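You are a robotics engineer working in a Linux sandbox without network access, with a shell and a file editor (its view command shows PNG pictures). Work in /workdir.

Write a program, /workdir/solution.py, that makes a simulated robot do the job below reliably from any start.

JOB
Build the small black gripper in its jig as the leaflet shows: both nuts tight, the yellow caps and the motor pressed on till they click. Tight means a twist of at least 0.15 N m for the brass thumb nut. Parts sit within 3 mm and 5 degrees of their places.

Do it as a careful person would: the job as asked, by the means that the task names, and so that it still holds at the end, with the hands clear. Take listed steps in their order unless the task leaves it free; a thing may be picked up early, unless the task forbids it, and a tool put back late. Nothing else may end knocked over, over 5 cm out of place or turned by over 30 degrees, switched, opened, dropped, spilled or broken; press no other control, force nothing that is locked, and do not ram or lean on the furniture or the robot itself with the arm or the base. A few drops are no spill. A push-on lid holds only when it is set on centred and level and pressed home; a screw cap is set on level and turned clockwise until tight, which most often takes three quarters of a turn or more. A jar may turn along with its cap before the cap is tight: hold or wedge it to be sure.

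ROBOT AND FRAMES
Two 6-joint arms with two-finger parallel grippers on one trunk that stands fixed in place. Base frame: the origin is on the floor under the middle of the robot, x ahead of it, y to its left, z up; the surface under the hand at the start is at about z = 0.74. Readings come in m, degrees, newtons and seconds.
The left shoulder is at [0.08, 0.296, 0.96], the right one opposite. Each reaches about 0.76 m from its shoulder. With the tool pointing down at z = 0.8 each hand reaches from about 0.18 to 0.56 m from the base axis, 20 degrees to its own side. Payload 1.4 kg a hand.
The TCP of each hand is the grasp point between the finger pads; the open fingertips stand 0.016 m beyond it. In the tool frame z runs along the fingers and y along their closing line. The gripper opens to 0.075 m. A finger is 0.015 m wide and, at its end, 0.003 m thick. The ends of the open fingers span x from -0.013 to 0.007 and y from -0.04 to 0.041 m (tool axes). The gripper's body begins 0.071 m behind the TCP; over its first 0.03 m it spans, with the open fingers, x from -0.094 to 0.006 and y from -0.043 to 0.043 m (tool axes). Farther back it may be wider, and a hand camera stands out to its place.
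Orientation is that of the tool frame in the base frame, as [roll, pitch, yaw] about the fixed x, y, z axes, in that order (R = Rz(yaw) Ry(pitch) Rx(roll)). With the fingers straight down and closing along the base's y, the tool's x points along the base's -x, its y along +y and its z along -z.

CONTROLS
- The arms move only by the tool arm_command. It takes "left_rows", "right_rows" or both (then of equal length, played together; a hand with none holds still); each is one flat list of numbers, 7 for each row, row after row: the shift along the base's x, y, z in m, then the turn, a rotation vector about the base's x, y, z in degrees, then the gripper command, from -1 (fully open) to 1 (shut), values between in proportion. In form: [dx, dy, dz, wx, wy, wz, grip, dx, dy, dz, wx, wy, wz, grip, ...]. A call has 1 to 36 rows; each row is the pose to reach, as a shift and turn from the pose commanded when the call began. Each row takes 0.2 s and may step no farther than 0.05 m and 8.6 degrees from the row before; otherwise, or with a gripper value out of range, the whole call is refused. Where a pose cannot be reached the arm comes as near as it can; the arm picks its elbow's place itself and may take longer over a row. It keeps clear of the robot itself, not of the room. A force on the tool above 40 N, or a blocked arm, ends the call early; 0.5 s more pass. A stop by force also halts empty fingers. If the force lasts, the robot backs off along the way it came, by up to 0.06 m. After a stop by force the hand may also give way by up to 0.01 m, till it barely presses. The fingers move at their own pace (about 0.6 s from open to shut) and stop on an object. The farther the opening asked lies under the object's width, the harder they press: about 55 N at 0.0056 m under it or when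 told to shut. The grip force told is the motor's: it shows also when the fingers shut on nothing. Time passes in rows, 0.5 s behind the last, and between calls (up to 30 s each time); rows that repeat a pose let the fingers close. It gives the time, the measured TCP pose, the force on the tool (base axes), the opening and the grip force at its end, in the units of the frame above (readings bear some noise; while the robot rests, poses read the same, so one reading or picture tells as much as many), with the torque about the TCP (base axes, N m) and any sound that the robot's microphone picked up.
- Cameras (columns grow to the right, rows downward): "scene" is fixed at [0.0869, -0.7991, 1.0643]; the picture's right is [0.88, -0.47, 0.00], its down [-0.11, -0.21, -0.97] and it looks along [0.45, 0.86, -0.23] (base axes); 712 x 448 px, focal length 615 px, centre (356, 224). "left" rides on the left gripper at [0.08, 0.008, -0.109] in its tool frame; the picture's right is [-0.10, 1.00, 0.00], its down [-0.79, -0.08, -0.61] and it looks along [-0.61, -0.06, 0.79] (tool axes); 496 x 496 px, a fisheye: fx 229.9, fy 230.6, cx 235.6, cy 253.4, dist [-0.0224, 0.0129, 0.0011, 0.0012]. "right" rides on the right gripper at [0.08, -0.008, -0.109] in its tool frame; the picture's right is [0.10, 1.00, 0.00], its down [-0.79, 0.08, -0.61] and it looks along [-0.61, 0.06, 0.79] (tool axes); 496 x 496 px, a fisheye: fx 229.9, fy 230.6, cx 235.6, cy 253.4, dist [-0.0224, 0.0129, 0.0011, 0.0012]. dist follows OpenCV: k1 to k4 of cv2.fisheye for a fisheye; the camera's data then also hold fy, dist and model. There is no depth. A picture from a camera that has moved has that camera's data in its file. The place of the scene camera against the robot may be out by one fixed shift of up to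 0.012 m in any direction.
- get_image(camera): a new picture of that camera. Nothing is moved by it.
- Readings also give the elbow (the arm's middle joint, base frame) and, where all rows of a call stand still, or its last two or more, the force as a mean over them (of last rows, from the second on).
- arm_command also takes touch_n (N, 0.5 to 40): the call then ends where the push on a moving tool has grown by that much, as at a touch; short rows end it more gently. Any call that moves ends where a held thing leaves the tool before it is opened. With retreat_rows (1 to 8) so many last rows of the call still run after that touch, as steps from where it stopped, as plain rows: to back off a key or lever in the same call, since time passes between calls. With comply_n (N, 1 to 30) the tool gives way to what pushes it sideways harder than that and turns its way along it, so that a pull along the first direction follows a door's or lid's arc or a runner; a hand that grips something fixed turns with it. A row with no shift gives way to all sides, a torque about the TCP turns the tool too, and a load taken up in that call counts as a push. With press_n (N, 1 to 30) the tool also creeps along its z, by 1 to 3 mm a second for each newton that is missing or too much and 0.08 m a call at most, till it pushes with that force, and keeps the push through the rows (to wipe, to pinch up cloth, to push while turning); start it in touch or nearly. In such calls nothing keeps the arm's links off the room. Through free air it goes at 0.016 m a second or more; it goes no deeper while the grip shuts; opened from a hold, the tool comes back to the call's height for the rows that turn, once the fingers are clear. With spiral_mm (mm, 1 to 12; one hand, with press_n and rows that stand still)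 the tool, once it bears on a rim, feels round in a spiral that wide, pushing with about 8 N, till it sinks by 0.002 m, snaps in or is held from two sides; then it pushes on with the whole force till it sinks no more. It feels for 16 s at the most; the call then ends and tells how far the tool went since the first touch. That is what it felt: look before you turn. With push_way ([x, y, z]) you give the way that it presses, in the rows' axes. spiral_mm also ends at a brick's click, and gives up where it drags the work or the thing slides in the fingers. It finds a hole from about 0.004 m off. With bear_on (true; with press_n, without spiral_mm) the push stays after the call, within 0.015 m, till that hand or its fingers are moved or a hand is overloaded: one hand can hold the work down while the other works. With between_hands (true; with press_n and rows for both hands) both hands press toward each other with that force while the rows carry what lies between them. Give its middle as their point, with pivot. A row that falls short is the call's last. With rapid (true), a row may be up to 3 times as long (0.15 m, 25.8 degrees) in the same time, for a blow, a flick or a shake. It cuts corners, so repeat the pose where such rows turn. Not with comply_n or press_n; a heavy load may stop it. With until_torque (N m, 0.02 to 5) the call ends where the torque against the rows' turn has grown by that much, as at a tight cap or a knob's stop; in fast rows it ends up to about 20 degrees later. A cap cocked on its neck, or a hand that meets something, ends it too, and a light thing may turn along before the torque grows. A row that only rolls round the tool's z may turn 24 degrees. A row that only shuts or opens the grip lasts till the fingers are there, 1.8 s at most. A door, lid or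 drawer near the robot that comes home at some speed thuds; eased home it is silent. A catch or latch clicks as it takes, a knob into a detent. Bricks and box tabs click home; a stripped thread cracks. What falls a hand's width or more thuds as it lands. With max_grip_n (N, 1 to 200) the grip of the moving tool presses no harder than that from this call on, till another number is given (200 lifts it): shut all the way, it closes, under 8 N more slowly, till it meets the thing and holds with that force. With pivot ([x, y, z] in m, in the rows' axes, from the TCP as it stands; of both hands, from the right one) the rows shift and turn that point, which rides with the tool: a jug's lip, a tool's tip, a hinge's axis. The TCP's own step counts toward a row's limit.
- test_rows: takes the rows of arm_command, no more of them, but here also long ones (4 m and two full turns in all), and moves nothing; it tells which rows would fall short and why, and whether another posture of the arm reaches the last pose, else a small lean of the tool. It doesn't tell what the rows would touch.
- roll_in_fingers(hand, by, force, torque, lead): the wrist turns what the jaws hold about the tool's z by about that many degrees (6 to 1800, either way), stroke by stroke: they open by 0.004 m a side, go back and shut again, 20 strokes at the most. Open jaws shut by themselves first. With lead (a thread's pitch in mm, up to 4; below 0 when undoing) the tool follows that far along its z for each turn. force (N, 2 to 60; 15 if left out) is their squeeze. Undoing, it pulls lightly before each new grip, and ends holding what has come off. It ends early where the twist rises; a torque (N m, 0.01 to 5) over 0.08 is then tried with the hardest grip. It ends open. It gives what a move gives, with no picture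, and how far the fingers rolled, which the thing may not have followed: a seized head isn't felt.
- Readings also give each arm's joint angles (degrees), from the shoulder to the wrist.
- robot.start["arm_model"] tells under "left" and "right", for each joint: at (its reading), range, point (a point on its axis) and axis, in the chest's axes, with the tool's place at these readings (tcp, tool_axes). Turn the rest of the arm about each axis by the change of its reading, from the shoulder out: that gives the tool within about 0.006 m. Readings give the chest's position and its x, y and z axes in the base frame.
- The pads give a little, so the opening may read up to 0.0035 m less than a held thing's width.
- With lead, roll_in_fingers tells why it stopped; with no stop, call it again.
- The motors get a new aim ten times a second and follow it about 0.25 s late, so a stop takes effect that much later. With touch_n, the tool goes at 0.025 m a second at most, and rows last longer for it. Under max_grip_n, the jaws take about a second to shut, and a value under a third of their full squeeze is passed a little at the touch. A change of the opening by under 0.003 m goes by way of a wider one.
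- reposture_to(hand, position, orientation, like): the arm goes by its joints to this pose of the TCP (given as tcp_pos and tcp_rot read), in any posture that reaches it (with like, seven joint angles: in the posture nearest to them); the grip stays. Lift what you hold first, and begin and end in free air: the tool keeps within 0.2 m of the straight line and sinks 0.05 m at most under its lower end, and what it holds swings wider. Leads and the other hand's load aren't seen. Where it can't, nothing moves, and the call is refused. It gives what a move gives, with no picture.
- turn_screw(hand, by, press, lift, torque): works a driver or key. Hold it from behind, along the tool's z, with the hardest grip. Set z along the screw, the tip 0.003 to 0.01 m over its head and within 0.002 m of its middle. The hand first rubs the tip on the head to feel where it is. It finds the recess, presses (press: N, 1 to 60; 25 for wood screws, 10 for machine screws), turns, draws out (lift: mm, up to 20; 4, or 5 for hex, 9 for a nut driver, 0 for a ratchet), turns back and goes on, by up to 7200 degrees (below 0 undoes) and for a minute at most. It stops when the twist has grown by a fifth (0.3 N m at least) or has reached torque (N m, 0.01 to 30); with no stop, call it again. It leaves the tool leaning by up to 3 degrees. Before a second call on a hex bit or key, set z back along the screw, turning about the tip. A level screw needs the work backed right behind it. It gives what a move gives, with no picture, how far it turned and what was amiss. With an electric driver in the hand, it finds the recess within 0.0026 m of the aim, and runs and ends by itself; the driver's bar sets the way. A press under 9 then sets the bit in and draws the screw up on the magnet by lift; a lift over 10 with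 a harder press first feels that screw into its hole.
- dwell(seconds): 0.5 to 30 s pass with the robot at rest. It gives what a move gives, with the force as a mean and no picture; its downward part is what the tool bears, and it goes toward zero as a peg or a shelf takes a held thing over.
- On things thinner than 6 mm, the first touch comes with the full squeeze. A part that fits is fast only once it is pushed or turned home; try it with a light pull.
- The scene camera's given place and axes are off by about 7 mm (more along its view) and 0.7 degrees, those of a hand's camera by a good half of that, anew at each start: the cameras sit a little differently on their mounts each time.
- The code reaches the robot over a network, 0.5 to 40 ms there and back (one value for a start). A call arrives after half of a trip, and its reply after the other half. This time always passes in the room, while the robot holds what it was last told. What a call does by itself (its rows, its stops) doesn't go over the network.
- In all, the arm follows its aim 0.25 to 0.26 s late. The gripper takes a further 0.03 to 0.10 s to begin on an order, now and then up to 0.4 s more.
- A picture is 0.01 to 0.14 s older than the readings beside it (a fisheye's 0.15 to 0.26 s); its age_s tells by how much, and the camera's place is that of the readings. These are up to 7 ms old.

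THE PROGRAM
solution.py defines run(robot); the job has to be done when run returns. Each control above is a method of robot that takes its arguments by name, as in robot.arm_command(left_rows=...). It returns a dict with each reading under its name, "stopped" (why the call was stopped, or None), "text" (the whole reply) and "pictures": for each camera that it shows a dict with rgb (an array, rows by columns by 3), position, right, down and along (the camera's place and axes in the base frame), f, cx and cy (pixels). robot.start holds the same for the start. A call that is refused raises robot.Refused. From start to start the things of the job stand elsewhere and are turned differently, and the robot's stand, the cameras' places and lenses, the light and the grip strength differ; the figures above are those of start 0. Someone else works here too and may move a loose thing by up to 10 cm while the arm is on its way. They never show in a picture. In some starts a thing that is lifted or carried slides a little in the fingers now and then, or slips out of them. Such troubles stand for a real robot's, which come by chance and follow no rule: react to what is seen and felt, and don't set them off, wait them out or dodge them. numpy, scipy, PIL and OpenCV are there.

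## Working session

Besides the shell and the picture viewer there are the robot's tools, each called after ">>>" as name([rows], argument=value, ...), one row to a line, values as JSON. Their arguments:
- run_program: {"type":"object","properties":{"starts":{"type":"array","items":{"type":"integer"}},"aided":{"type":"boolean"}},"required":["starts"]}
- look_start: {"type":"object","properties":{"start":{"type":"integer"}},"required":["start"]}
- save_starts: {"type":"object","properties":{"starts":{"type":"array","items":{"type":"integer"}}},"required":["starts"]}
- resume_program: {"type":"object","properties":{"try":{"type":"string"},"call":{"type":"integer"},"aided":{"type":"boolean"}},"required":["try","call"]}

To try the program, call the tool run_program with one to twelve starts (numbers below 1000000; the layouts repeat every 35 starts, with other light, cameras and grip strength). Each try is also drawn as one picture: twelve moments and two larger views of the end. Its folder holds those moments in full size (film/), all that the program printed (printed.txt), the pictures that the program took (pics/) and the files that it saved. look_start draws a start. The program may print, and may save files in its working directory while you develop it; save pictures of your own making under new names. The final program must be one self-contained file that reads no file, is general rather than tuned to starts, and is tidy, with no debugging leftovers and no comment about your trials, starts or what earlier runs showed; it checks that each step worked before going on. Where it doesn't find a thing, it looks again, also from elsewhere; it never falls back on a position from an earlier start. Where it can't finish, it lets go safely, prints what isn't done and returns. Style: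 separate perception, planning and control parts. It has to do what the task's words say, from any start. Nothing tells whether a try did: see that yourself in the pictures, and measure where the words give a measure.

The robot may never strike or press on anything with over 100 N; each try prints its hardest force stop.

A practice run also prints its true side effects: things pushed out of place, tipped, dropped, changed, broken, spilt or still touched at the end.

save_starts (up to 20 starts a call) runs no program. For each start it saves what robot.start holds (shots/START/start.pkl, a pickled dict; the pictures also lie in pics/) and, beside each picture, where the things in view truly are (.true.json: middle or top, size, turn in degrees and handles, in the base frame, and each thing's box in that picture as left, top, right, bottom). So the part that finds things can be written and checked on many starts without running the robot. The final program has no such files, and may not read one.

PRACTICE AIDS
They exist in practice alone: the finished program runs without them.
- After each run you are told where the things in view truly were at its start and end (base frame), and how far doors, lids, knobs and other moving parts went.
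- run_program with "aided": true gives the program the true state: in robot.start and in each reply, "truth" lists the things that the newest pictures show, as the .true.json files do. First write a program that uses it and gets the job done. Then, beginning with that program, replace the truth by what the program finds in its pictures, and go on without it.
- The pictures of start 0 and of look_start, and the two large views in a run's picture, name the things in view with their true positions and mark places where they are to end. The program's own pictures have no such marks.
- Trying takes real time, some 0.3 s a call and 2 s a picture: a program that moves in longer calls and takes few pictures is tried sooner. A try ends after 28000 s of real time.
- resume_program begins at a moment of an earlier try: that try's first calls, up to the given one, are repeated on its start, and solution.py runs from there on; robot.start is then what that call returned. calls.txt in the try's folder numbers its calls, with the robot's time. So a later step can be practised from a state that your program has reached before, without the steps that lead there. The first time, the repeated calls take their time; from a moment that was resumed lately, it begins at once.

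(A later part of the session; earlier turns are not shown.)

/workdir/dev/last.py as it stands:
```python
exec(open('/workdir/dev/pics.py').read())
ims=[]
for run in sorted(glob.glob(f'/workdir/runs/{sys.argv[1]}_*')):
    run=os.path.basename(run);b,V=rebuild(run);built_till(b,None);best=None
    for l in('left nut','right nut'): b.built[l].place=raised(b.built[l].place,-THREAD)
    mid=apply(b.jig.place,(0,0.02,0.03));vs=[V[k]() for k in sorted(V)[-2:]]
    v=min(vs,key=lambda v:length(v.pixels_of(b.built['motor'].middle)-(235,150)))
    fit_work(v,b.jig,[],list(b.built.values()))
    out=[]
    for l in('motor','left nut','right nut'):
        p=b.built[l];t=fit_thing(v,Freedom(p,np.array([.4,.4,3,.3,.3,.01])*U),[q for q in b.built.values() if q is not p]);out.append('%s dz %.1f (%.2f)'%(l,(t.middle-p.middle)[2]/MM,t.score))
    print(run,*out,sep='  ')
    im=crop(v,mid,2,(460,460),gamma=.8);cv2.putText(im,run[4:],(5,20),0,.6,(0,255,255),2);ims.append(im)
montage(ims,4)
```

View /tmp/a.png

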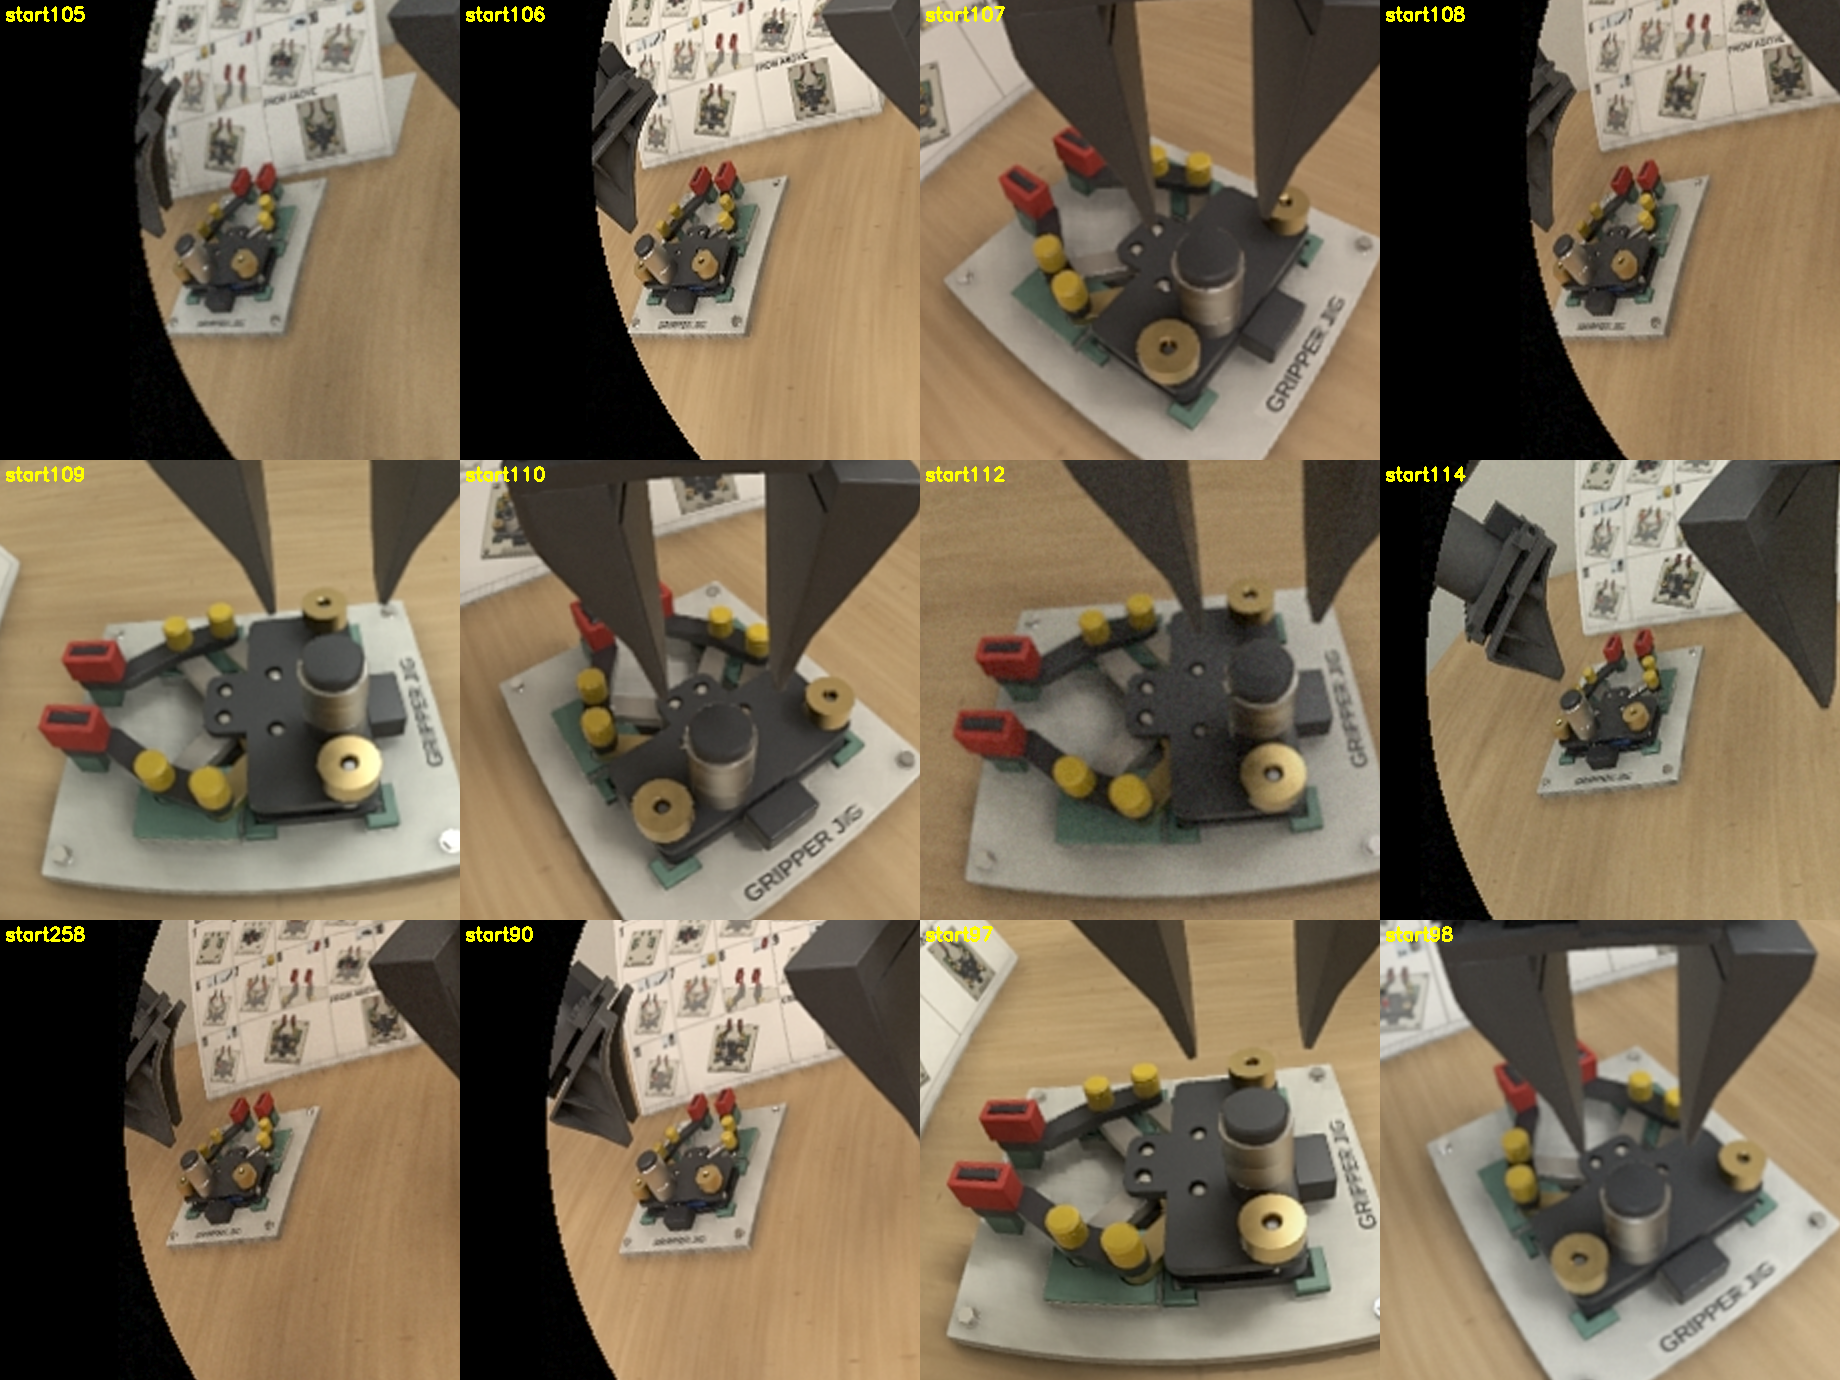

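>>> run_program(starts=[111,113,116,117,119,120,191,157,123,124,135,139], aided=false)

```text
start 111: the program ran to its end; ended at 1848 s after 1120 calls; force stops 0; side effects: none; picture: runs/039_start111/film.png
truly, at the start (base frame, m): gripper body middle [0.642, 0.105, 0.757], turned -91.0 degrees; brass gear link middle [0.683, 0.255, 0.752], turned 63.0 degrees; idler link middle [0.42, 0.173, 0.752], turned 1.0 degrees; left gripper finger middle [0.645, 0.384, 0.753], turned 58.0 degrees; finger pad middle [0.387, 0.281, 0.748], turned 121.0 degrees; steel gear link middle [0.44, -0.239, 0.752], turned 3.0 degrees; idler link middle [0.393, -0.054, 0.752], turned 134.0 degrees; right gripper finger middle [0.325, -0.266, 0.753], turned 86.0 degrees; finger pad middle [0.401, -0.172, 0.748], turned -94.0 degrees; drive pinion middle [0.561, 0.306, 0.751], turned 39.0 degrees; gear sensor middle [0.56, 0.229, 0.744], turned 96.0 degrees; gripper cover middle [0.602, -0.239, 0.743], turned -144.0 degrees; pin cap middle [0.335, 0.33, 0.746], turned 151.0 degrees; pin cap middle [0.635, 0.191, 0.746], turned 45.0 degrees; brass thumb nut middle [0.352, -0.325, 0.748], turned -45.0 degrees; pin cap middle [0.578, -0.396, 0.746], turned 49.0 degrees
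truly, at the end (base frame, m): gripper body middle [0.566, -0.065, 0.767], turned -90.0 degrees; brass gear link middle [0.59, -0.037, 0.77], turned 49.0 degrees; idler link middle [0.617, -0.089, 0.77], turned -50.0 degrees; left gripper finger middle [0.644, -0.031, 0.779], turned -91.0 degrees; finger pad middle [0.674, -0.086, 0.782], turned -90.0 degrees; idler link middle [0.617, -0.041, 0.77], turned 49.0 degrees; right gripper finger middle [0.643, -0.1, 0.779], turned -90.0 degrees; finger pad middle [0.673, -0.046, 0.782], turned -90.0 degrees; drive pinion middle [0.553, -0.048, 0.769], turned -18.0 degrees; gripper cover middle [0.576, -0.064, 0.77], turned -90.0 degrees; pin cap middle [0.63, -0.105, 0.781], turned 80.0 degrees; pin cap middle [0.606, -0.113, 0.781], turned -144.0 degrees; brass thumb nut middle [0.552, -0.019, 0.781], turned -83.0 degrees; pin cap middle [0.607, -0.017, 0.781], turned 59.0 degrees; pin cap middle [0.631, -0.025, 0.781], turned -101.0 degrees; brass thumb nut middle [0.551, -0.111, 0.781], turned -136.0 degrees
left pad: the part has gone down beside its pins
The gripper is built.

start 113: the program ran to its end; ended at 1733 s after 1028 calls; force stops 0; side effects: none; picture: runs/039_start113/film.png
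truly, at the start (base frame, m): gripper body middle [0.597, 0.274, 0.757], turned -83.0 degrees; brass gear link middle [0.491, 0.351, 0.752], turned -92.0 degrees; idler link middle [0.411, 0.365, 0.752], turned -31.0 degrees; left gripper finger middle [0.671, 0.516, 0.753], turned -108.0 degrees; finger pad middle [0.546, 0.426, 0.748], turned -94.0 degrees; steel gear link middle [0.458, -0.179, 0.752], turned -52.0 degrees; idler link middle [0.556, -0.065, 0.752], turned -130.0 degrees; right gripper finger middle [0.588, -0.297, 0.753], turned 71.0 degrees; finger pad middle [0.385, -0.173, 0.748], turned -150.0 degrees; drive pinion middle [0.431, 0.173, 0.751], turned 44.0 degrees; gear sensor middle [0.46, -0.071, 0.744], turned -129.0 degrees; gripper cover middle [0.601, -0.184, 0.743], turned -1.0 degrees; pin cap middle [0.457, 0.255, 0.746], turned -97.0 degrees; pin cap middle [0.405, 0.469, 0.746], turned 165.0 degrees; brass thumb nut middle [0.361, -0.299, 0.748], turned -100.0 degrees; pin cap middle [0.395, -0.023, 0.746], turned 167.0 degrees
truly, at the end (base frame, m): gripper body middle [0.516, 0.086, 0.767], turned -89.0 degrees; brass gear link middle [0.54, 0.114, 0.77], turned 50.0 degrees; idler link middle [0.567, 0.11, 0.77], turned 49.0 degrees; left gripper finger middle [0.594, 0.12, 0.779], turned -92.0 degrees; finger pad middle [0.624, 0.064, 0.782], turned -91.0 degrees; steel gear link middle [0.54, 0.058, 0.77], turned -49.0 degrees; idler link middle [0.567, 0.062, 0.77], turned -51.0 degrees; right gripper finger middle [0.594, 0.051, 0.779], turned -90.0 degrees; finger pad middle [0.623, 0.105, 0.782], turned -91.0 degrees; gear sensor middle [0.501, 0.068, 0.762], turned -90.0 degrees; gripper cover middle [0.526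, 0.086, 0.77], turned -90.0 degrees; pin cap middle [0.557, 0.134, 0.781], turned -128.0 degrees; pin cap middle [0.581, 0.126, 0.781], turned 114.0 degrees; brass thumb nut middle [0.501, 0.131, 0.781], turned -166.0 degrees; pin cap middle [0.581, 0.046, 0.781], turned 137.0 degrees; pin cap middle [0.557, 0.038, 0.781], turned -70.0 degrees
right finger: the part lies otherwise than it did
The gripper is built.

start 116: the program ran to its end; ended at 2013 s after 1194 calls; force stops 0; side effects: none; picture: runs/039_start116/film.png
truly, at the start (base frame, m): gripper body middle [0.501, 0.137, 0.757], turned 166.0 degrees; brass gear link middle [0.292, 0.234, 0.752], turned 173.0 degrees; idler link middle [0.636, 0.201, 0.752], turned -42.0 degrees; left gripper finger middle [0.54, 0.398, 0.753], turned -65.0 degrees; finger pad middle [0.399, 0.257, 0.748], turned 45.0 degrees; steel gear link middle [0.475, -0.18, 0.752], turned 1.0 degrees; idler link middle [0.522, -0.315, 0.752], turned 105.0 degrees; right gripper finger middle [0.335, -0.377, 0.753], turned -97.0 degrees; finger pad middle [0.483, -0.299, 0.748], turned 177.0 degrees; drive pinion middle [0.265, 0.31, 0.751], turned 46.0 degrees; gear sensor middle [0.313, -0.062, 0.744], turned -78.0 degrees; gripper cover middle [0.367, -0.226, 0.743], turned -103.0 degrees; pin cap middle [0.357, 0.315, 0.746], turned -117.0 degrees; pin cap middle [0.359, -0.081, 0.746], turned 30.0 degrees; brass thumb nut middle [0.625, 0.052, 0.748], turned 173.0 degrees; pin cap middle [0.65, -0.336, 0.746], turned 143.0 degrees
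truly, at the end (base frame, m): gripper body middle [0.467, -0.015, 0.767], turned -91.0 degrees; brass gear link middle [0.49, 0.013, 0.77], turned 49.0 degrees; idler link middle [0.517, -0.04, 0.77], turned -50.0 degrees; left gripper finger middle [0.545, 0.021, 0.779], turned -88.0 degrees; finger pad middle [0.575, 0.008, 0.782], turned 92.0 degrees; steel gear link middle [0.489, -0.043, 0.77], turned -50.0 degrees; idler link middle [0.518, 0.009, 0.77], turned 50.0 degrees; right gripper finger middle [0.544, -0.052, 0.779], turned -93.0 degrees; finger pad middle [0.575, -0.039, 0.782], turned 87.0 degrees; drive pinion middle [0.454, 0.002, 0.769], turned 89.0 degrees; gripper cover middle [0.476, -0.015, 0.77], turned -91.0 degrees; pin cap middle [0.508, 0.033, 0.781], turned -168.0 degrees; pin cap middle [0.531, 0.025, 0.781], turned -60.0 degrees; brass thumb nut middle [0.451, -0.06, 0.781], turned -67.0 degrees; pin cap middle [0.506, -0.064, 0.781], turned 132.0 degrees; pin cap middle [0.53, -0.056, 0.781], turned 105.0 degrees
sensor: the fingers missed the part
right nut: the part slipped out of the fingers
right nut: the robot refused a move
right nut: the fingers missed the part
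The gripper is built.

start 117: the program ran to its end; ended at 1654 s after 1004 calls; force stops 0; side effects: none; picture: runs/039_start117/film.png
truly, at the start (base frame, m): gripper body middle [0.673, 0.159, 0.757], turned 138.0 degrees; brass gear link middle [0.63, 0.331, 0.752], turned -149.0 degrees; idler link middle [0.367, 0.137, 0.752], turned 75.0 degrees; left gripper finger middle [0.657, 0.472, 0.753], turned -106.0 degrees; finger pad middle [0.554, 0.299, 0.748], turned 158.0 degrees; steel gear link middle [0.493, -0.165, 0.752], turned -10.0 degrees; idler link middle [0.474, -0.243, 0.752], turned 3.0 degrees; right gripper finger middle [0.664, -0.09, 0.753], turned 72.0 degrees; finger pad middle [0.358, 0.01, 0.748], turned 110.0 degrees; drive pinion middle [0.446, 0.297, 0.751], turned -133.0 degrees; gear sensor middle [0.503, 0.357, 0.744], turned -15.0 degrees; gripper cover middle [0.34, -0.135, 0.743], turned -123.0 degrees; pin cap middle [0.416, 0.099, 0.746], turned 62.0 degrees; pin cap middle [0.524, 0.227, 0.746], turned 7.0 degrees; brass thumb nut middle [0.639, -0.176, 0.748], turned -101.0 degrees; pin cap middle [0.647, -0.273, 0.746], turned -111.0 degrees
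truly, at the end (base frame, m): gripper body middle [0.517, 0.035, 0.767], turned -91.0 degrees; brass gear link middle [0.54, 0.062, 0.77], turned 50.0 degrees; idler link middle [0.568, 0.058, 0.77], turned 50.0 degrees; left gripper finger middle [0.594, 0.069, 0.779], turned -90.0 degrees; finger pad middle [0.624, 0.055, 0.782], turned 91.0 degrees; steel gear link middle [0.539, 0.006, 0.77], turned -50.0 degrees; idler link middle [0.567, 0.01, 0.77], turned -50.0 degrees; right gripper finger middle [0.594, 0.0, 0.779], turned -89.0 degrees; finger pad middle [0.623, 0.014, 0.782], turned 90.0 degrees; gripper cover middle [0.526, 0.035, 0.77], turned -91.0 degrees; pin cap middle [0.581, 0.074, 0.781], turned 32.0 degrees; pin cap middle [0.557, 0.083, 0.781], turned -23.0 degrees; brass thumb nut middle [0.501, -0.011, 0.781], turned -171.0 degrees; pin cap middle [0.556, -0.014, 0.781], turned -100.0 degrees; pin cap middle [0.581, -0.006, 0.781], turned 45.0 degrees; brass thumb nut middle [0.503, 0.081, 0.781], turned -23.0 degrees
The gripper is built.

start 119: the program ran to its end; ended at 1559 s after 939 calls; force stops 0; side effects: none; picture: runs/039_start119/film.png
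truly, at the start (base frame, m): gripper body middle [0.491, 0.152, 0.758], turned -98.0 degrees; brass gear link middle [0.35, 0.283, 0.752], turned -57.0 degrees; idler link middle [0.375, 0.179, 0.752], turned -165.0 degrees; left gripper finger middle [0.446, 0.314, 0.753], turned -23.0 degrees; finger pad middle [0.641, 0.284, 0.748], turned 161.0 degrees; steel gear link middle [0.59, -0.397, 0.752], turned 132.0 degrees; idler link middle [0.405, -0.367, 0.752], turned 70.0 degrees; right gripper finger middle [0.278, -0.266, 0.753], turned -8.0 degrees; finger pad middle [0.49, -0.256, 0.748], turned 103.0 degrees; drive pinion middle [0.321, 0.127, 0.751], turned 180.0 degrees; gear sensor middle [0.367, -0.042, 0.744], turned -134.0 degrees; gripper cover middle [0.552, -0.163, 0.743], turned -89.0 degrees; pin cap middle [0.427, 0.428, 0.746], turned 48.0 degrees; pin cap middle [0.583, 0.225, 0.746], turned -33.0 degrees; brass thumb nut middle [0.58, 0.104, 0.748], turned -148.0 degrees; pin cap middle [0.648, -0.337, 0.746], turned -90.0 degrees
truly, at the end (base frame, m): gripper body middle [0.466, -0.015, 0.767], turned -90.0 degrees; brass gear link middle [0.49, 0.013, 0.77], turned 50.0 degrees; idler link middle [0.517, -0.039, 0.77], turned -51.0 degrees; left gripper finger middle [0.544, 0.02, 0.779], turned -90.0 degrees; finger pad middle [0.573, -0.036, 0.782], turned 90.0 degrees; steel gear link middle [0.49, -0.043, 0.77], turned -50.0 degrees; idler link middle [0.517, 0.009, 0.77], turned 49.0 degrees; right gripper finger middle [0.544, -0.05, 0.779], turned -90.0 degrees; finger pad middle [0.574, 0.006, 0.782], turned 91.0 degrees; drive pinion middle [0.454, 0.001, 0.769], turned -164.0 degrees; gripper cover middle [0.476,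 -0.015, 0.77], turned -90.0 degrees; pin cap middle [0.507, 0.033, 0.781], turned -1.0 degrees; pin cap middle [0.531, 0.025, 0.781], turned -103.0 degrees; brass thumb nut middle [0.452, -0.061, 0.781], turned 87.0 degrees; pin cap middle [0.507, -0.063, 0.781], turned -98.0 degrees; pin cap middle [0.53, -0.056, 0.781], turned 84.0 degrees
The gripper is built.

start 120: the program ran to its end; ended at 1751 s after 1061 calls; force stops 0; side effects: none; picture: runs/039_start120/film.png
truly, at the start (base frame, m): gripper body middle [0.612, 0.27, 0.757], turned -103.0 degrees; brass gear link middle [0.728, 0.346, 0.752], turned 137.0 degrees; idler link middle [0.43, 0.196, 0.752], turned -158.0 degrees; left gripper finger middle [0.612, 0.135, 0.753], turned -8.0 degrees; finger pad middle [0.374, 0.039, 0.748], turned 54.0 degrees; steel gear link middle [0.295, -0.285, 0.752], turned -84.0 degrees; idler link middle [0.338, -0.016, 0.752], turned 48.0 degrees; right gripper finger middle [0.41, -0.252, 0.753], turned -162.0 degrees; finger pad middle [0.676, -0.172, 0.748], turned -23.0 degrees; drive pinion middle [0.335, 0.091, 0.751], turned 145.0 degrees; gear sensor middle [0.524, 0.274, 0.744], turned -132.0 degrees; gripper cover middle [0.528, -0.156, 0.743], turned 3.0 degrees; pin cap middle [0.518, 0.456, 0.746], turned -167.0 degrees; pin cap middle [0.408, 0.263, 0.746], turned -86.0 degrees; brass thumb nut middle [0.681, 0.056, 0.748], turned -13.0 degrees; pin cap middle [0.7, -0.419, 0.746], turned 64.0 degrees
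truly, at the end (base frame, m): gripper body middle [0.517, -0.015, 0.767], turned -91.0 degrees; brass gear link middle [0.54, 0.012, 0.77], turned 50.0 degrees; idler link middle [0.567, -0.04, 0.77], turned -50.0 degrees; left gripper finger middle [0.594, 0.019, 0.779], turned -91.0 degrees; finger pad middle [0.624, 0.004, 0.782], turned 90.0 degrees; steel gear link middle [0.539, -0.044, 0.77], turned -50.0 degrees; idler link middle [0.568, 0.008, 0.77], turned 50.0 degrees; right gripper finger middle [0.594, -0.05, 0.779], turned -89.0 degrees; finger pad middle [0.623, -0.036, 0.782], turned -89.0 degrees; drive pinion middle [0.504, 0.001, 0.769], turned -127.0 degrees; gripper cover middle [0.526, -0.016, 0.77], turned -91.0 degrees; pin cap middle [0.581, 0.024, 0.781], turned 163.0 degrees; pin cap middle [0.581, -0.056, 0.781], turned -156.0 degrees; brass thumb nut middle [0.501, -0.061, 0.781], turned -177.0 degrees; pin cap middle [0.557, -0.064, 0.781], turned 56.0 degrees; pin cap middle [0.557, 0.032, 0.781], turned 124.0 degrees
left idler link: the part lies otherwise than it did
The gripper is built.

start 191: the program ran to its end; ended at 1774 s after 1057 calls; force stops 0; side effects: none; picture: runs/039_start191/film.png
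truly, at the start (base frame, m): gripper body middle [0.638, 0.175, 0.757], turned 163.0 degrees; brass gear link middle [0.385, 0.178, 0.752], turned -72.0 degrees; idler link middle [0.465, 0.176, 0.752], turned 70.0 degrees; left gripper finger middle [0.578, 0.418, 0.753], turned -63.0 degrees; finger pad middle [0.276, 0.186, 0.748], turned 45.0 degrees; steel gear link middle [0.537, -0.248, 0.752], turned -117.0 degrees; idler link middle [0.383, -0.38, 0.752], turned 64.0 degrees; right gripper finger middle [0.544, -0.397, 0.753], turned 93.0 degrees; finger pad middle [0.515, -0.155, 0.748], turned -85.0 degrees; drive pinion middle [0.337, 0.021, 0.751], turned 152.0 degrees; gear sensor middle [0.491, -0.1, 0.744], turned 25.0 degrees; gripper cover middle [0.752, -0.177, 0.743], turned 100.0 degrees; pin cap middle [0.484, 0.246, 0.746], turned 72.0 degrees; pin cap middle [0.555, 0.352, 0.746], turned 4.0 degrees; brass thumb nut middle [0.419, 0.015, 0.748], turned -10.0 degrees; pin cap middle [0.573, -0.154, 0.746], turned 62.0 degrees
truly, at the end (base frame, m): gripper body middle [0.517, 0.034, 0.767], turned -90.0 degrees; brass gear link middle [0.54, 0.062, 0.77], turned 50.0 degrees; idler link middle [0.567, 0.01, 0.77], turned -50.0 degrees; left gripper finger middle [0.594, 0.069, 0.779], turned -90.0 degrees; finger pad middle [0.623, 0.014, 0.782], turned -89.0 degrees; steel gear link middle [0.54, 0.006, 0.77], turned -50.0 degrees; idler link middle [0.567, 0.058, 0.77], turned 50.0 degrees; right gripper finger middle [0.594, 0.0, 0.779], turned -89.0 degrees; finger pad middle [0.624, 0.055, 0.782], turned 91.0 degrees; gripper cover middle [0.526, 0.035, 0.77], turned -90.0 degrees; pin cap middle [0.557, 0.083, 0.781], turned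 20.0 degrees; pin cap middle [0.581, 0.074, 0.781], turned -48.0 degrees; brass thumb nut middle [0.502, 0.08, 0.781], turned -101.0 degrees; pin cap middle [0.557, -0.014, 0.781], turned 71.0 degrees; pin cap middle [0.581, -0.006, 0.781], turned -44.0 degrees; brass thumb nut middle [0.502, -0.012, 0.781], turned -166.0 degrees
left pad: the part lies otherwise than it did
cover: the part lies otherwise than it did
The gripper is built.

start 157: the program ran to its end; ended at 1835 s after 1092 calls; force stops 0; side effects: none; picture: runs/039_start157/film.png
truly, at the start (base frame, m): gripper body middle [0.551, 0.21, 0.758], turned -90.0 degrees; brass gear link middle [0.361, 0.11, 0.752], turned -173.0 degrees; idler link middle [0.658, 0.173, 0.752], turned -160.0 degrees; left gripper finger middle [0.452, 0.409, 0.753], turned 178.0 degrees; finger pad middle [0.659, 0.346, 0.748], turned 101.0 degrees; steel gear link middle [0.732, -0.198, 0.752], turned 173.0 degrees; idler link middle [0.633, -0.111, 0.752], turned -103.0 degrees; right gripper finger middle [0.452, -0.119, 0.753], turned 13.0 degrees; finger pad middle [0.539, -0.147, 0.748], turned -150.0 degrees; drive pinion middle [0.649, 0.277, 0.751], turned 45.0 degrees; gear sensor middle [0.481, 0.479, 0.744], turned 165.0 degrees; gripper cover middle [0.368, -0.371, 0.743], turned -156.0 degrees; pin cap middle [0.532, 0.442, 0.746], turned -20.0 degrees; pin cap middle [0.386, 0.271, 0.746], turned -14.0 degrees; brass thumb nut middle [0.577, -0.238, 0.748], turned 88.0 degrees; pin cap middle [0.536, -0.292, 0.746], turned -148.0 degrees
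truly, at the end (base frame, m): gripper body middle [0.517, 0.035, 0.767], turned -90.0 degrees; brass gear link middle [0.54, 0.063, 0.77], turned 51.0 degrees; idler link middle [0.568, 0.059, 0.77], turned 50.0 degrees; left gripper finger middle [0.594, 0.069, 0.779], turned -92.0 degrees; finger pad middle [0.623, 0.053, 0.782], turned 89.0 degrees; steel gear link middle [0.54, 0.007, 0.77], turned -49.0 degrees; idler link middle [0.568, 0.011, 0.77], turned -50.0 degrees; right gripper finger middle [0.595, 0.0, 0.779], turned -90.0 degrees; finger pad middle [0.625, 0.014, 0.782], turned -91.0 degrees; gear sensor middle [0.501, 0.017, 0.762], turned 90.0 degrees; gripper cover middle [0.527, 0.035, 0.77], turned -90.0 degrees; pin cap middle [0.581, 0.075, 0.781], turned -70.0 degrees; pin cap middle [0.557, 0.084, 0.781], turned -64.0 degrees; brass thumb nut middle [0.502, -0.011, 0.781], turned 86.0 degrees; pin cap middle [0.581, -0.005, 0.781], turned -139.0 degrees; pin cap middle [0.558, -0.013, 0.781], turned 64.0 degrees
left gear link: the part lies otherwise than it did
right gear link: the part slipped out of the fingers
cover: the part slipped out of the fingers
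The gripper is built.

start 123: the program ran to its end; ended at 1690 s after 1020 calls; force stops 0; side effects: none; picture: runs/039_start123/film.png
truly, at the start (base frame, m): gripper body middle [0.498, 0.214, 0.757], turned 87.0 degrees; brass gear link middle [0.243, 0.461, 0.752], turned 27.0 degrees; idler link middle [0.357, 0.074, 0.752], turned -104.0 degrees; left gripper finger middle [0.593, 0.29, 0.753], turned -177.0 degrees; finger pad middle [0.477, 0.33, 0.748], turned 17.0 degrees; steel gear link middle [0.294, -0.046, 0.752], turned -168.0 degrees; idler link middle [0.471, -0.27, 0.752], turned -163.0 degrees; right gripper finger middle [0.523, -0.377, 0.753], turned -14.0 degrees; finger pad middle [0.637, -0.272, 0.748], turned 109.0 degrees; drive pinion middle [0.317, 0.355, 0.751], turned -23.0 degrees; gear sensor middle [0.371, 0.448, 0.744], turned 78.0 degrees; gripper cover middle [0.472, -0.148, 0.743], turned 32.0 degrees; pin cap middle [0.459, 0.51, 0.746], turned -114.0 degrees; pin cap middle [0.42, 0.213, 0.746], turned -121.0 degrees; brass thumb nut middle [0.271, -0.269, 0.748], turned -154.0 degrees; pin cap middle [0.425, -0.398, 0.746], turned 0.0 degrees
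truly, at the end (base frame, m): gripper body middle [0.466, 0.035, 0.767], turned -90.0 degrees; brass gear link middle [0.49, 0.063, 0.77], turned 50.0 degrees; idler link middle [0.517, 0.059, 0.77], turned 50.0 degrees; left gripper finger middle [0.544, 0.069, 0.779], turned -90.0 degrees; finger pad middle [0.574, 0.055, 0.782], turned 90.0 degrees; steel gear link middle [0.49, 0.007, 0.77], turned -50.0 degrees; idler link middle [0.518, 0.011, 0.77], turned -50.0 degrees; right gripper finger middle [0.544, 0.0, 0.779], turned -89.0 degrees; finger pad middle [0.574, 0.015, 0.782], turned 90.0 degrees; gripper cover middle [0.476, 0.035, 0.77], turned -90.0 degrees; pin cap middle [0.507, 0.083, 0.781], turned -145.0 degrees; pin cap middle [0.531, 0.075, 0.781], turned -172.0 degrees; brass thumb nut middle [0.452, -0.011, 0.781], turned 83.0 degrees; pin cap middle [0.531, -0.006, 0.781], turned 10.0 degrees; pin cap middle [0.507, -0.013, 0.781], turned 10.0 degrees; brass thumb nut middle [0.452, 0.081, 0.781], turned -92.0 degrees
The gripper is built.

start 124: the program ran to its end; ended at 1722 s after 1043 calls; force stops 0; side effects: none; picture: runs/039_start124/film.png
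truly, at the start (base frame, m): gripper body middle [0.578, 0.137, 0.758], turned -85.0 degrees; brass gear link middle [0.638, 0.299, 0.752], turned -97.0 degrees; idler link middle [0.683, 0.168, 0.752], turned -90.0 degrees; left gripper finger middle [0.412, 0.261, 0.753], turned -67.0 degrees; finger pad middle [0.47, 0.365, 0.748], turned 174.0 degrees; steel gear link middle [0.532, -0.234, 0.752], turned -136.0 degrees; idler link middle [0.388, -0.35, 0.752], turned 98.0 degrees; right gripper finger middle [0.651, -0.47, 0.753], turned -71.0 degrees; finger pad middle [0.411, -0.498, 0.748], turned 58.0 degrees; drive pinion middle [0.371, 0.007, 0.751], turned -126.0 degrees; gear sensor middle [0.562, 0.231, 0.744], turned 170.0 degrees; gripper cover middle [0.495, -0.392, 0.743], turned 162.0 degrees; pin cap middle [0.401, 0.322, 0.746], turned -24.0 degrees; pin cap middle [0.521, 0.304, 0.746], turned 93.0 degrees; brass thumb nut middle [0.334, -0.224, 0.748], turned 103.0 degrees; pin cap middle [0.391, -0.067, 0.746], turned 178.0 degrees
truly, at the end (base frame, m): gripper body middle [0.517, -0.065, 0.767], turned -91.0 degrees; brass gear link middle [0.54, -0.037, 0.77], turned 51.0 degrees; idler link middle [0.568, -0.089, 0.77], turned -49.0 degrees; left gripper finger middle [0.594, -0.03, 0.779], turned -91.0 degrees; finger pad middle [0.625, -0.087, 0.782], turned -90.0 degrees; steel gear link middle [0.539, -0.093, 0.77], turned -50.0 degrees; idler link middle [0.567, -0.041, 0.77], turned 51.0 degrees; right gripper finger middle [0.594, -0.101, 0.779], turned -91.0 degrees; finger pad middle [0.623, -0.044, 0.782], turned 89.0 degrees; drive pinion middle [0.504, -0.049, 0.769], turned -165.0 degrees; gripper cover middle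 [0.526, -0.065, 0.77], turned -91.0 degrees; pin cap middle [0.581, -0.105, 0.781], turned -57.0 degrees; pin cap middle [0.557, -0.114, 0.781], turned 81.0 degrees; brass thumb nut middle [0.503, -0.019, 0.781], turned 38.0 degrees; pin cap middle [0.581, -0.024, 0.781], turned -175.0 degrees; pin cap middle [0.557, -0.016, 0.781], turned 160.0 degrees
The gripper is built.

start 135: the program ran to its end; ended at 1582 s after 954 calls; force stops 0; side effects: none; picture: runs/039_start135/film.png
truly, at the start (base frame, m): gripper body middle [0.516, 0.199, 0.757], turned -14.0 degrees; brass gear link middle [0.285, 0.184, 0.752], turned 175.0 degrees; idler link middle [0.649, 0.38, 0.752], turned -34.0 degrees; left gripper finger middle [0.36, 0.289, 0.753], turned 24.0 degrees; finger pad middle [0.363, 0.003, 0.748], turned 149.0 degrees; steel gear link middle [0.273, -0.265, 0.752], turned 77.0 degrees; idler link middle [0.604, -0.283, 0.752], turned -160.0 degrees; right gripper finger middle [0.578, -0.386, 0.753], turned -151.0 degrees; finger pad middle [0.342, -0.27, 0.748], turned -100.0 degrees; drive pinion middle [0.608, 0.298, 0.751], turned 152.0 degrees; gear sensor middle [0.47, -0.202, 0.744], turned -167.0 degrees; gripper cover middle [0.588, -0.168, 0.743], turned 93.0 degrees; pin cap middle [0.418, 0.11, 0.746], turned 34.0 degrees; pin cap middle [0.436, 0.28, 0.746], turned -95.0 degrees; brass thumb nut middle [0.466, -0.366, 0.748], turned -41.0 degrees; pin cap middle [0.425, -0.164, 0.746], turned 163.0 degrees
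truly, at the end (base frame, m): gripper body middle [0.467, -0.015, 0.767], turned -91.0 degrees; brass gear link middle [0.49, 0.013, 0.77], turned 49.0 degrees; idler link middle [0.517, -0.04, 0.77], turned -50.0 degrees; left gripper finger middle [0.545, 0.02, 0.779], turned -90.0 degrees; finger pad middle [0.575, 0.006, 0.782], turned 91.0 degrees; steel gear link middle [0.489, -0.043, 0.77], turned -51.0 degrees; idler link middle [0.518, 0.009, 0.77], turned 49.0 degrees; right gripper finger middle [0.544, -0.051, 0.779], turned -91.0 degrees; finger pad middle [0.574, -0.038, 0.782], turned -90.0 degrees; drive pinion middle [0.454, 0.002, 0.769], turned 51.0 degrees; gripper cover middle [0.476, -0.015, 0.77], turned -91.0 degrees; pin cap middle [0.508, 0.033, 0.781], turned -19.0 degrees; pin cap middle [0.532, 0.025, 0.781], turned -128.0 degrees; brass thumb nut middle [0.451, -0.06, 0.781], turned -88.0 degrees; pin cap middle [0.531, -0.056, 0.781], turned -168.0 degrees; pin cap middle [0.506, -0.064, 0.781], turned -70.0 degrees
The gripper is built.

start 139: the program ran to its end; ended at 1793 s after 1057 calls; force stops 0; side effects: none; picture: runs/039_start139/film.png
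truly, at the start (base frame, m): gripper body middle [0.582, 0.258, 0.757], turned 171.0 degrees; brass gear link middle [0.247, 0.101, 0.752], turned -129.0 degrees; idler link middle [0.69, 0.32, 0.752], turned 124.0 degrees; left gripper finger middle [0.404, 0.382, 0.753], turned 73.0 degrees; finger pad middle [0.411, 0.179, 0.748], turned 32.0 degrees; steel gear link middle [0.62, -0.111, 0.752], turned -152.0 degrees; idler link middle [0.334, -0.022, 0.752], turned -1.0 degrees; right gripper finger middle [0.522, -0.121, 0.753], turned 37.0 degrees; finger pad middle [0.593, -0.252, 0.748], turned 135.0 degrees; drive pinion middle [0.325, 0.139, 0.751], turned 45.0 degrees; gear sensor middle [0.413, 0.254, 0.744], turned -149.0 degrees; gripper cover middle [0.307, -0.131, 0.743], turned 67.0 degrees; pin cap middle [0.432, 0.297, 0.746], turned -51.0 degrees; pin cap middle [0.369, 0.025, 0.746], turned 1.0 degrees; brass thumb nut middle [0.622, -0.388, 0.748], turned 51.0 degrees; pin cap middle [0.276, -0.225, 0.746], turned 38.0 degrees
truly, at the end (base frame, m): gripper body middle [0.466, 0.035, 0.767], turned -91.0 degrees; brass gear link middle [0.49, 0.063, 0.77], turned 49.0 degrees; idler link middle [0.518, 0.011, 0.77], turned -50.0 degrees; left gripper finger middle [0.545, 0.069, 0.779], turned -91.0 degrees; finger pad middle [0.575, 0.055, 0.782], turned 89.0 degrees; steel gear link middle [0.49, 0.007, 0.77], turned -50.0 degrees; idler link middle [0.518, 0.059, 0.77], turned 49.0 degrees; right gripper finger middle [0.545, 0.0, 0.779], turned -90.0 degrees; finger pad middle [0.575, 0.014, 0.782], turned 91.0 degrees; gripper cover middle [0.476, 0.035, 0.77], turned -91.0 degrees; pin cap middle [0.508, 0.083, 0.781], turned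 -101.0 degrees; pin cap middle [0.532, 0.075, 0.781], turned -68.0 degrees; brass thumb nut middle [0.451, -0.01, 0.781], turned -11.0 degrees; pin cap middle [0.507, -0.013, 0.781], turned -50.0 degrees; pin cap middle [0.531, -0.005, 0.781], turned 120.0 degrees; brass thumb nut middle [0.453, 0.082, 0.781], turned 68.0 degrees
left idler link: the part lies otherwise than it did
The gripper is built.
```

```bash
cd /workdir && python dev/last.py 039; cmp solution.py old/solution_038.py && echo same; wc solution.py
```

```text
039_start111  motor dz 0.3 (0.68)  left nut dz 0.0 (0.55)  right nut dz -0.3 (0.83)
039_start113  motor dz -1.4 (0.41)  left nut dz -0.7 (0.74)  right nut dz -1.0 (0.68)
039_start116  motor dz 0.7 (0.69)  left nut dz 0.6 (0.64)  right nut dz 0.2 (0.79)
039_start117  motor dz -1.5 (0.46)  left nut dz 0.7 (0.71)  right nut dz -0.7 (0.60)
039_start119  motor dz 0.4 (0.73)  left nut dz 0.8 (0.60)  right nut dz 0.2 (0.77)
039_start120  motor dz 0.4 (0.69)  left nut dz 0.3 (0.51)  right nut dz -0.3 (0.76)
039_start123  motor dz -2.0 (0.46)  left nut dz 0.2 (0.73)  right nut dz -0.7 (0.58)
039_start124  motor dz 0.5 (0.73)  left nut dz -0.5 (0.56)  right nut dz -0.2 (0.75)
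039_start135  motor dz 0.8 (0.61)  left nut dz 0.1 (0.48)  right nut dz -0.0 (0.77)
039_start139  motor dz -2.3 (0.46)  left nut dz -1.1 (0.76)  right nut dz -1.6 (0.70)
039_start157  motor dz -0.2 (0.35)  left nut dz 0.1 (0.70)  right nut dz -1.2 (0.62)
039_start191  motor dz -0.6 (0.45)  left nut dz 0.9 (0.72)  right nut dz -0.1 (0.71)
same
  2631  16172 134803 solution.py
```

View /tmp/a.png

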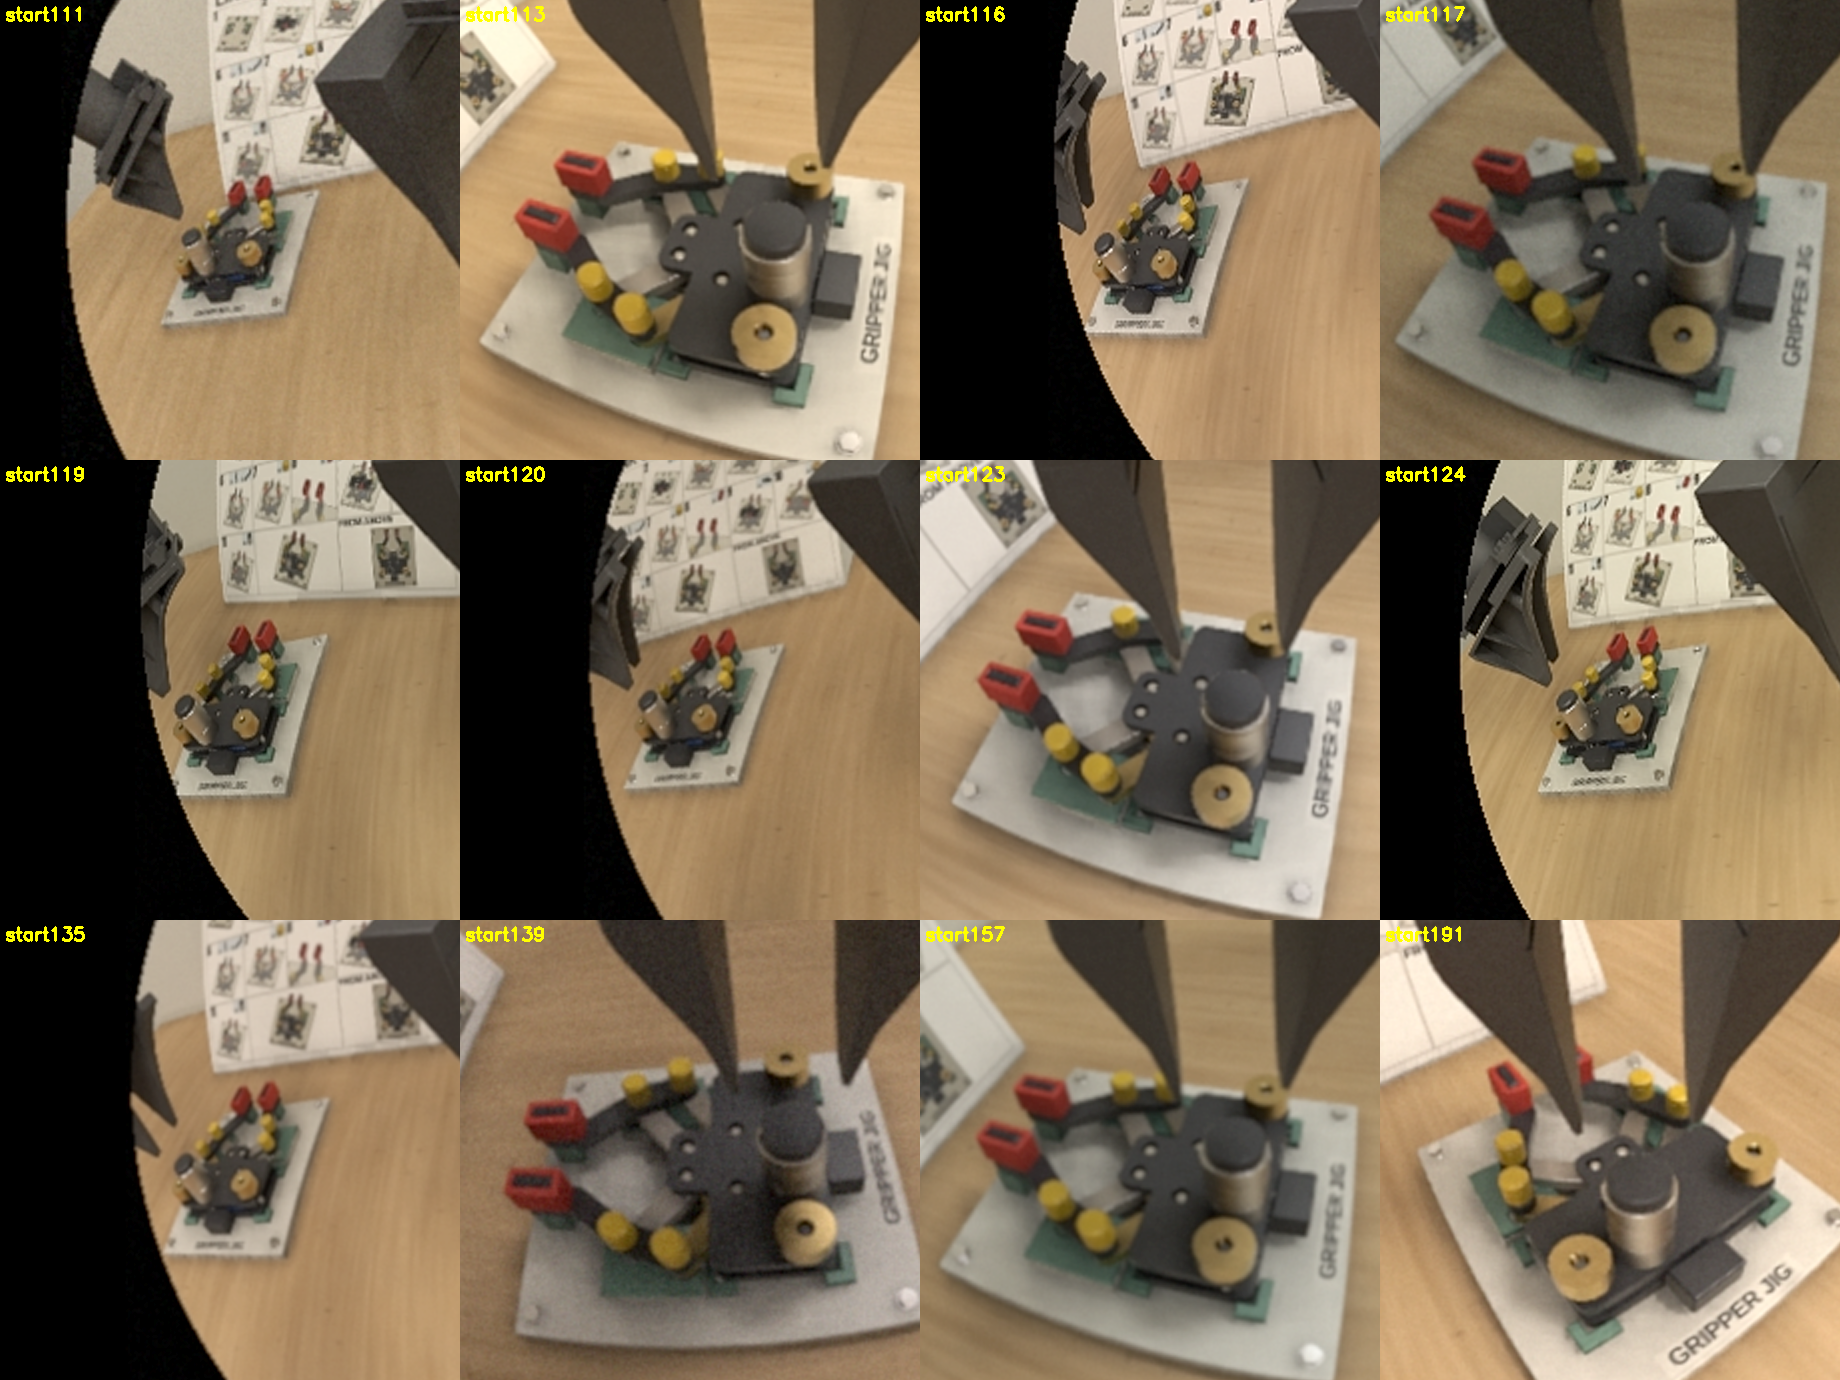

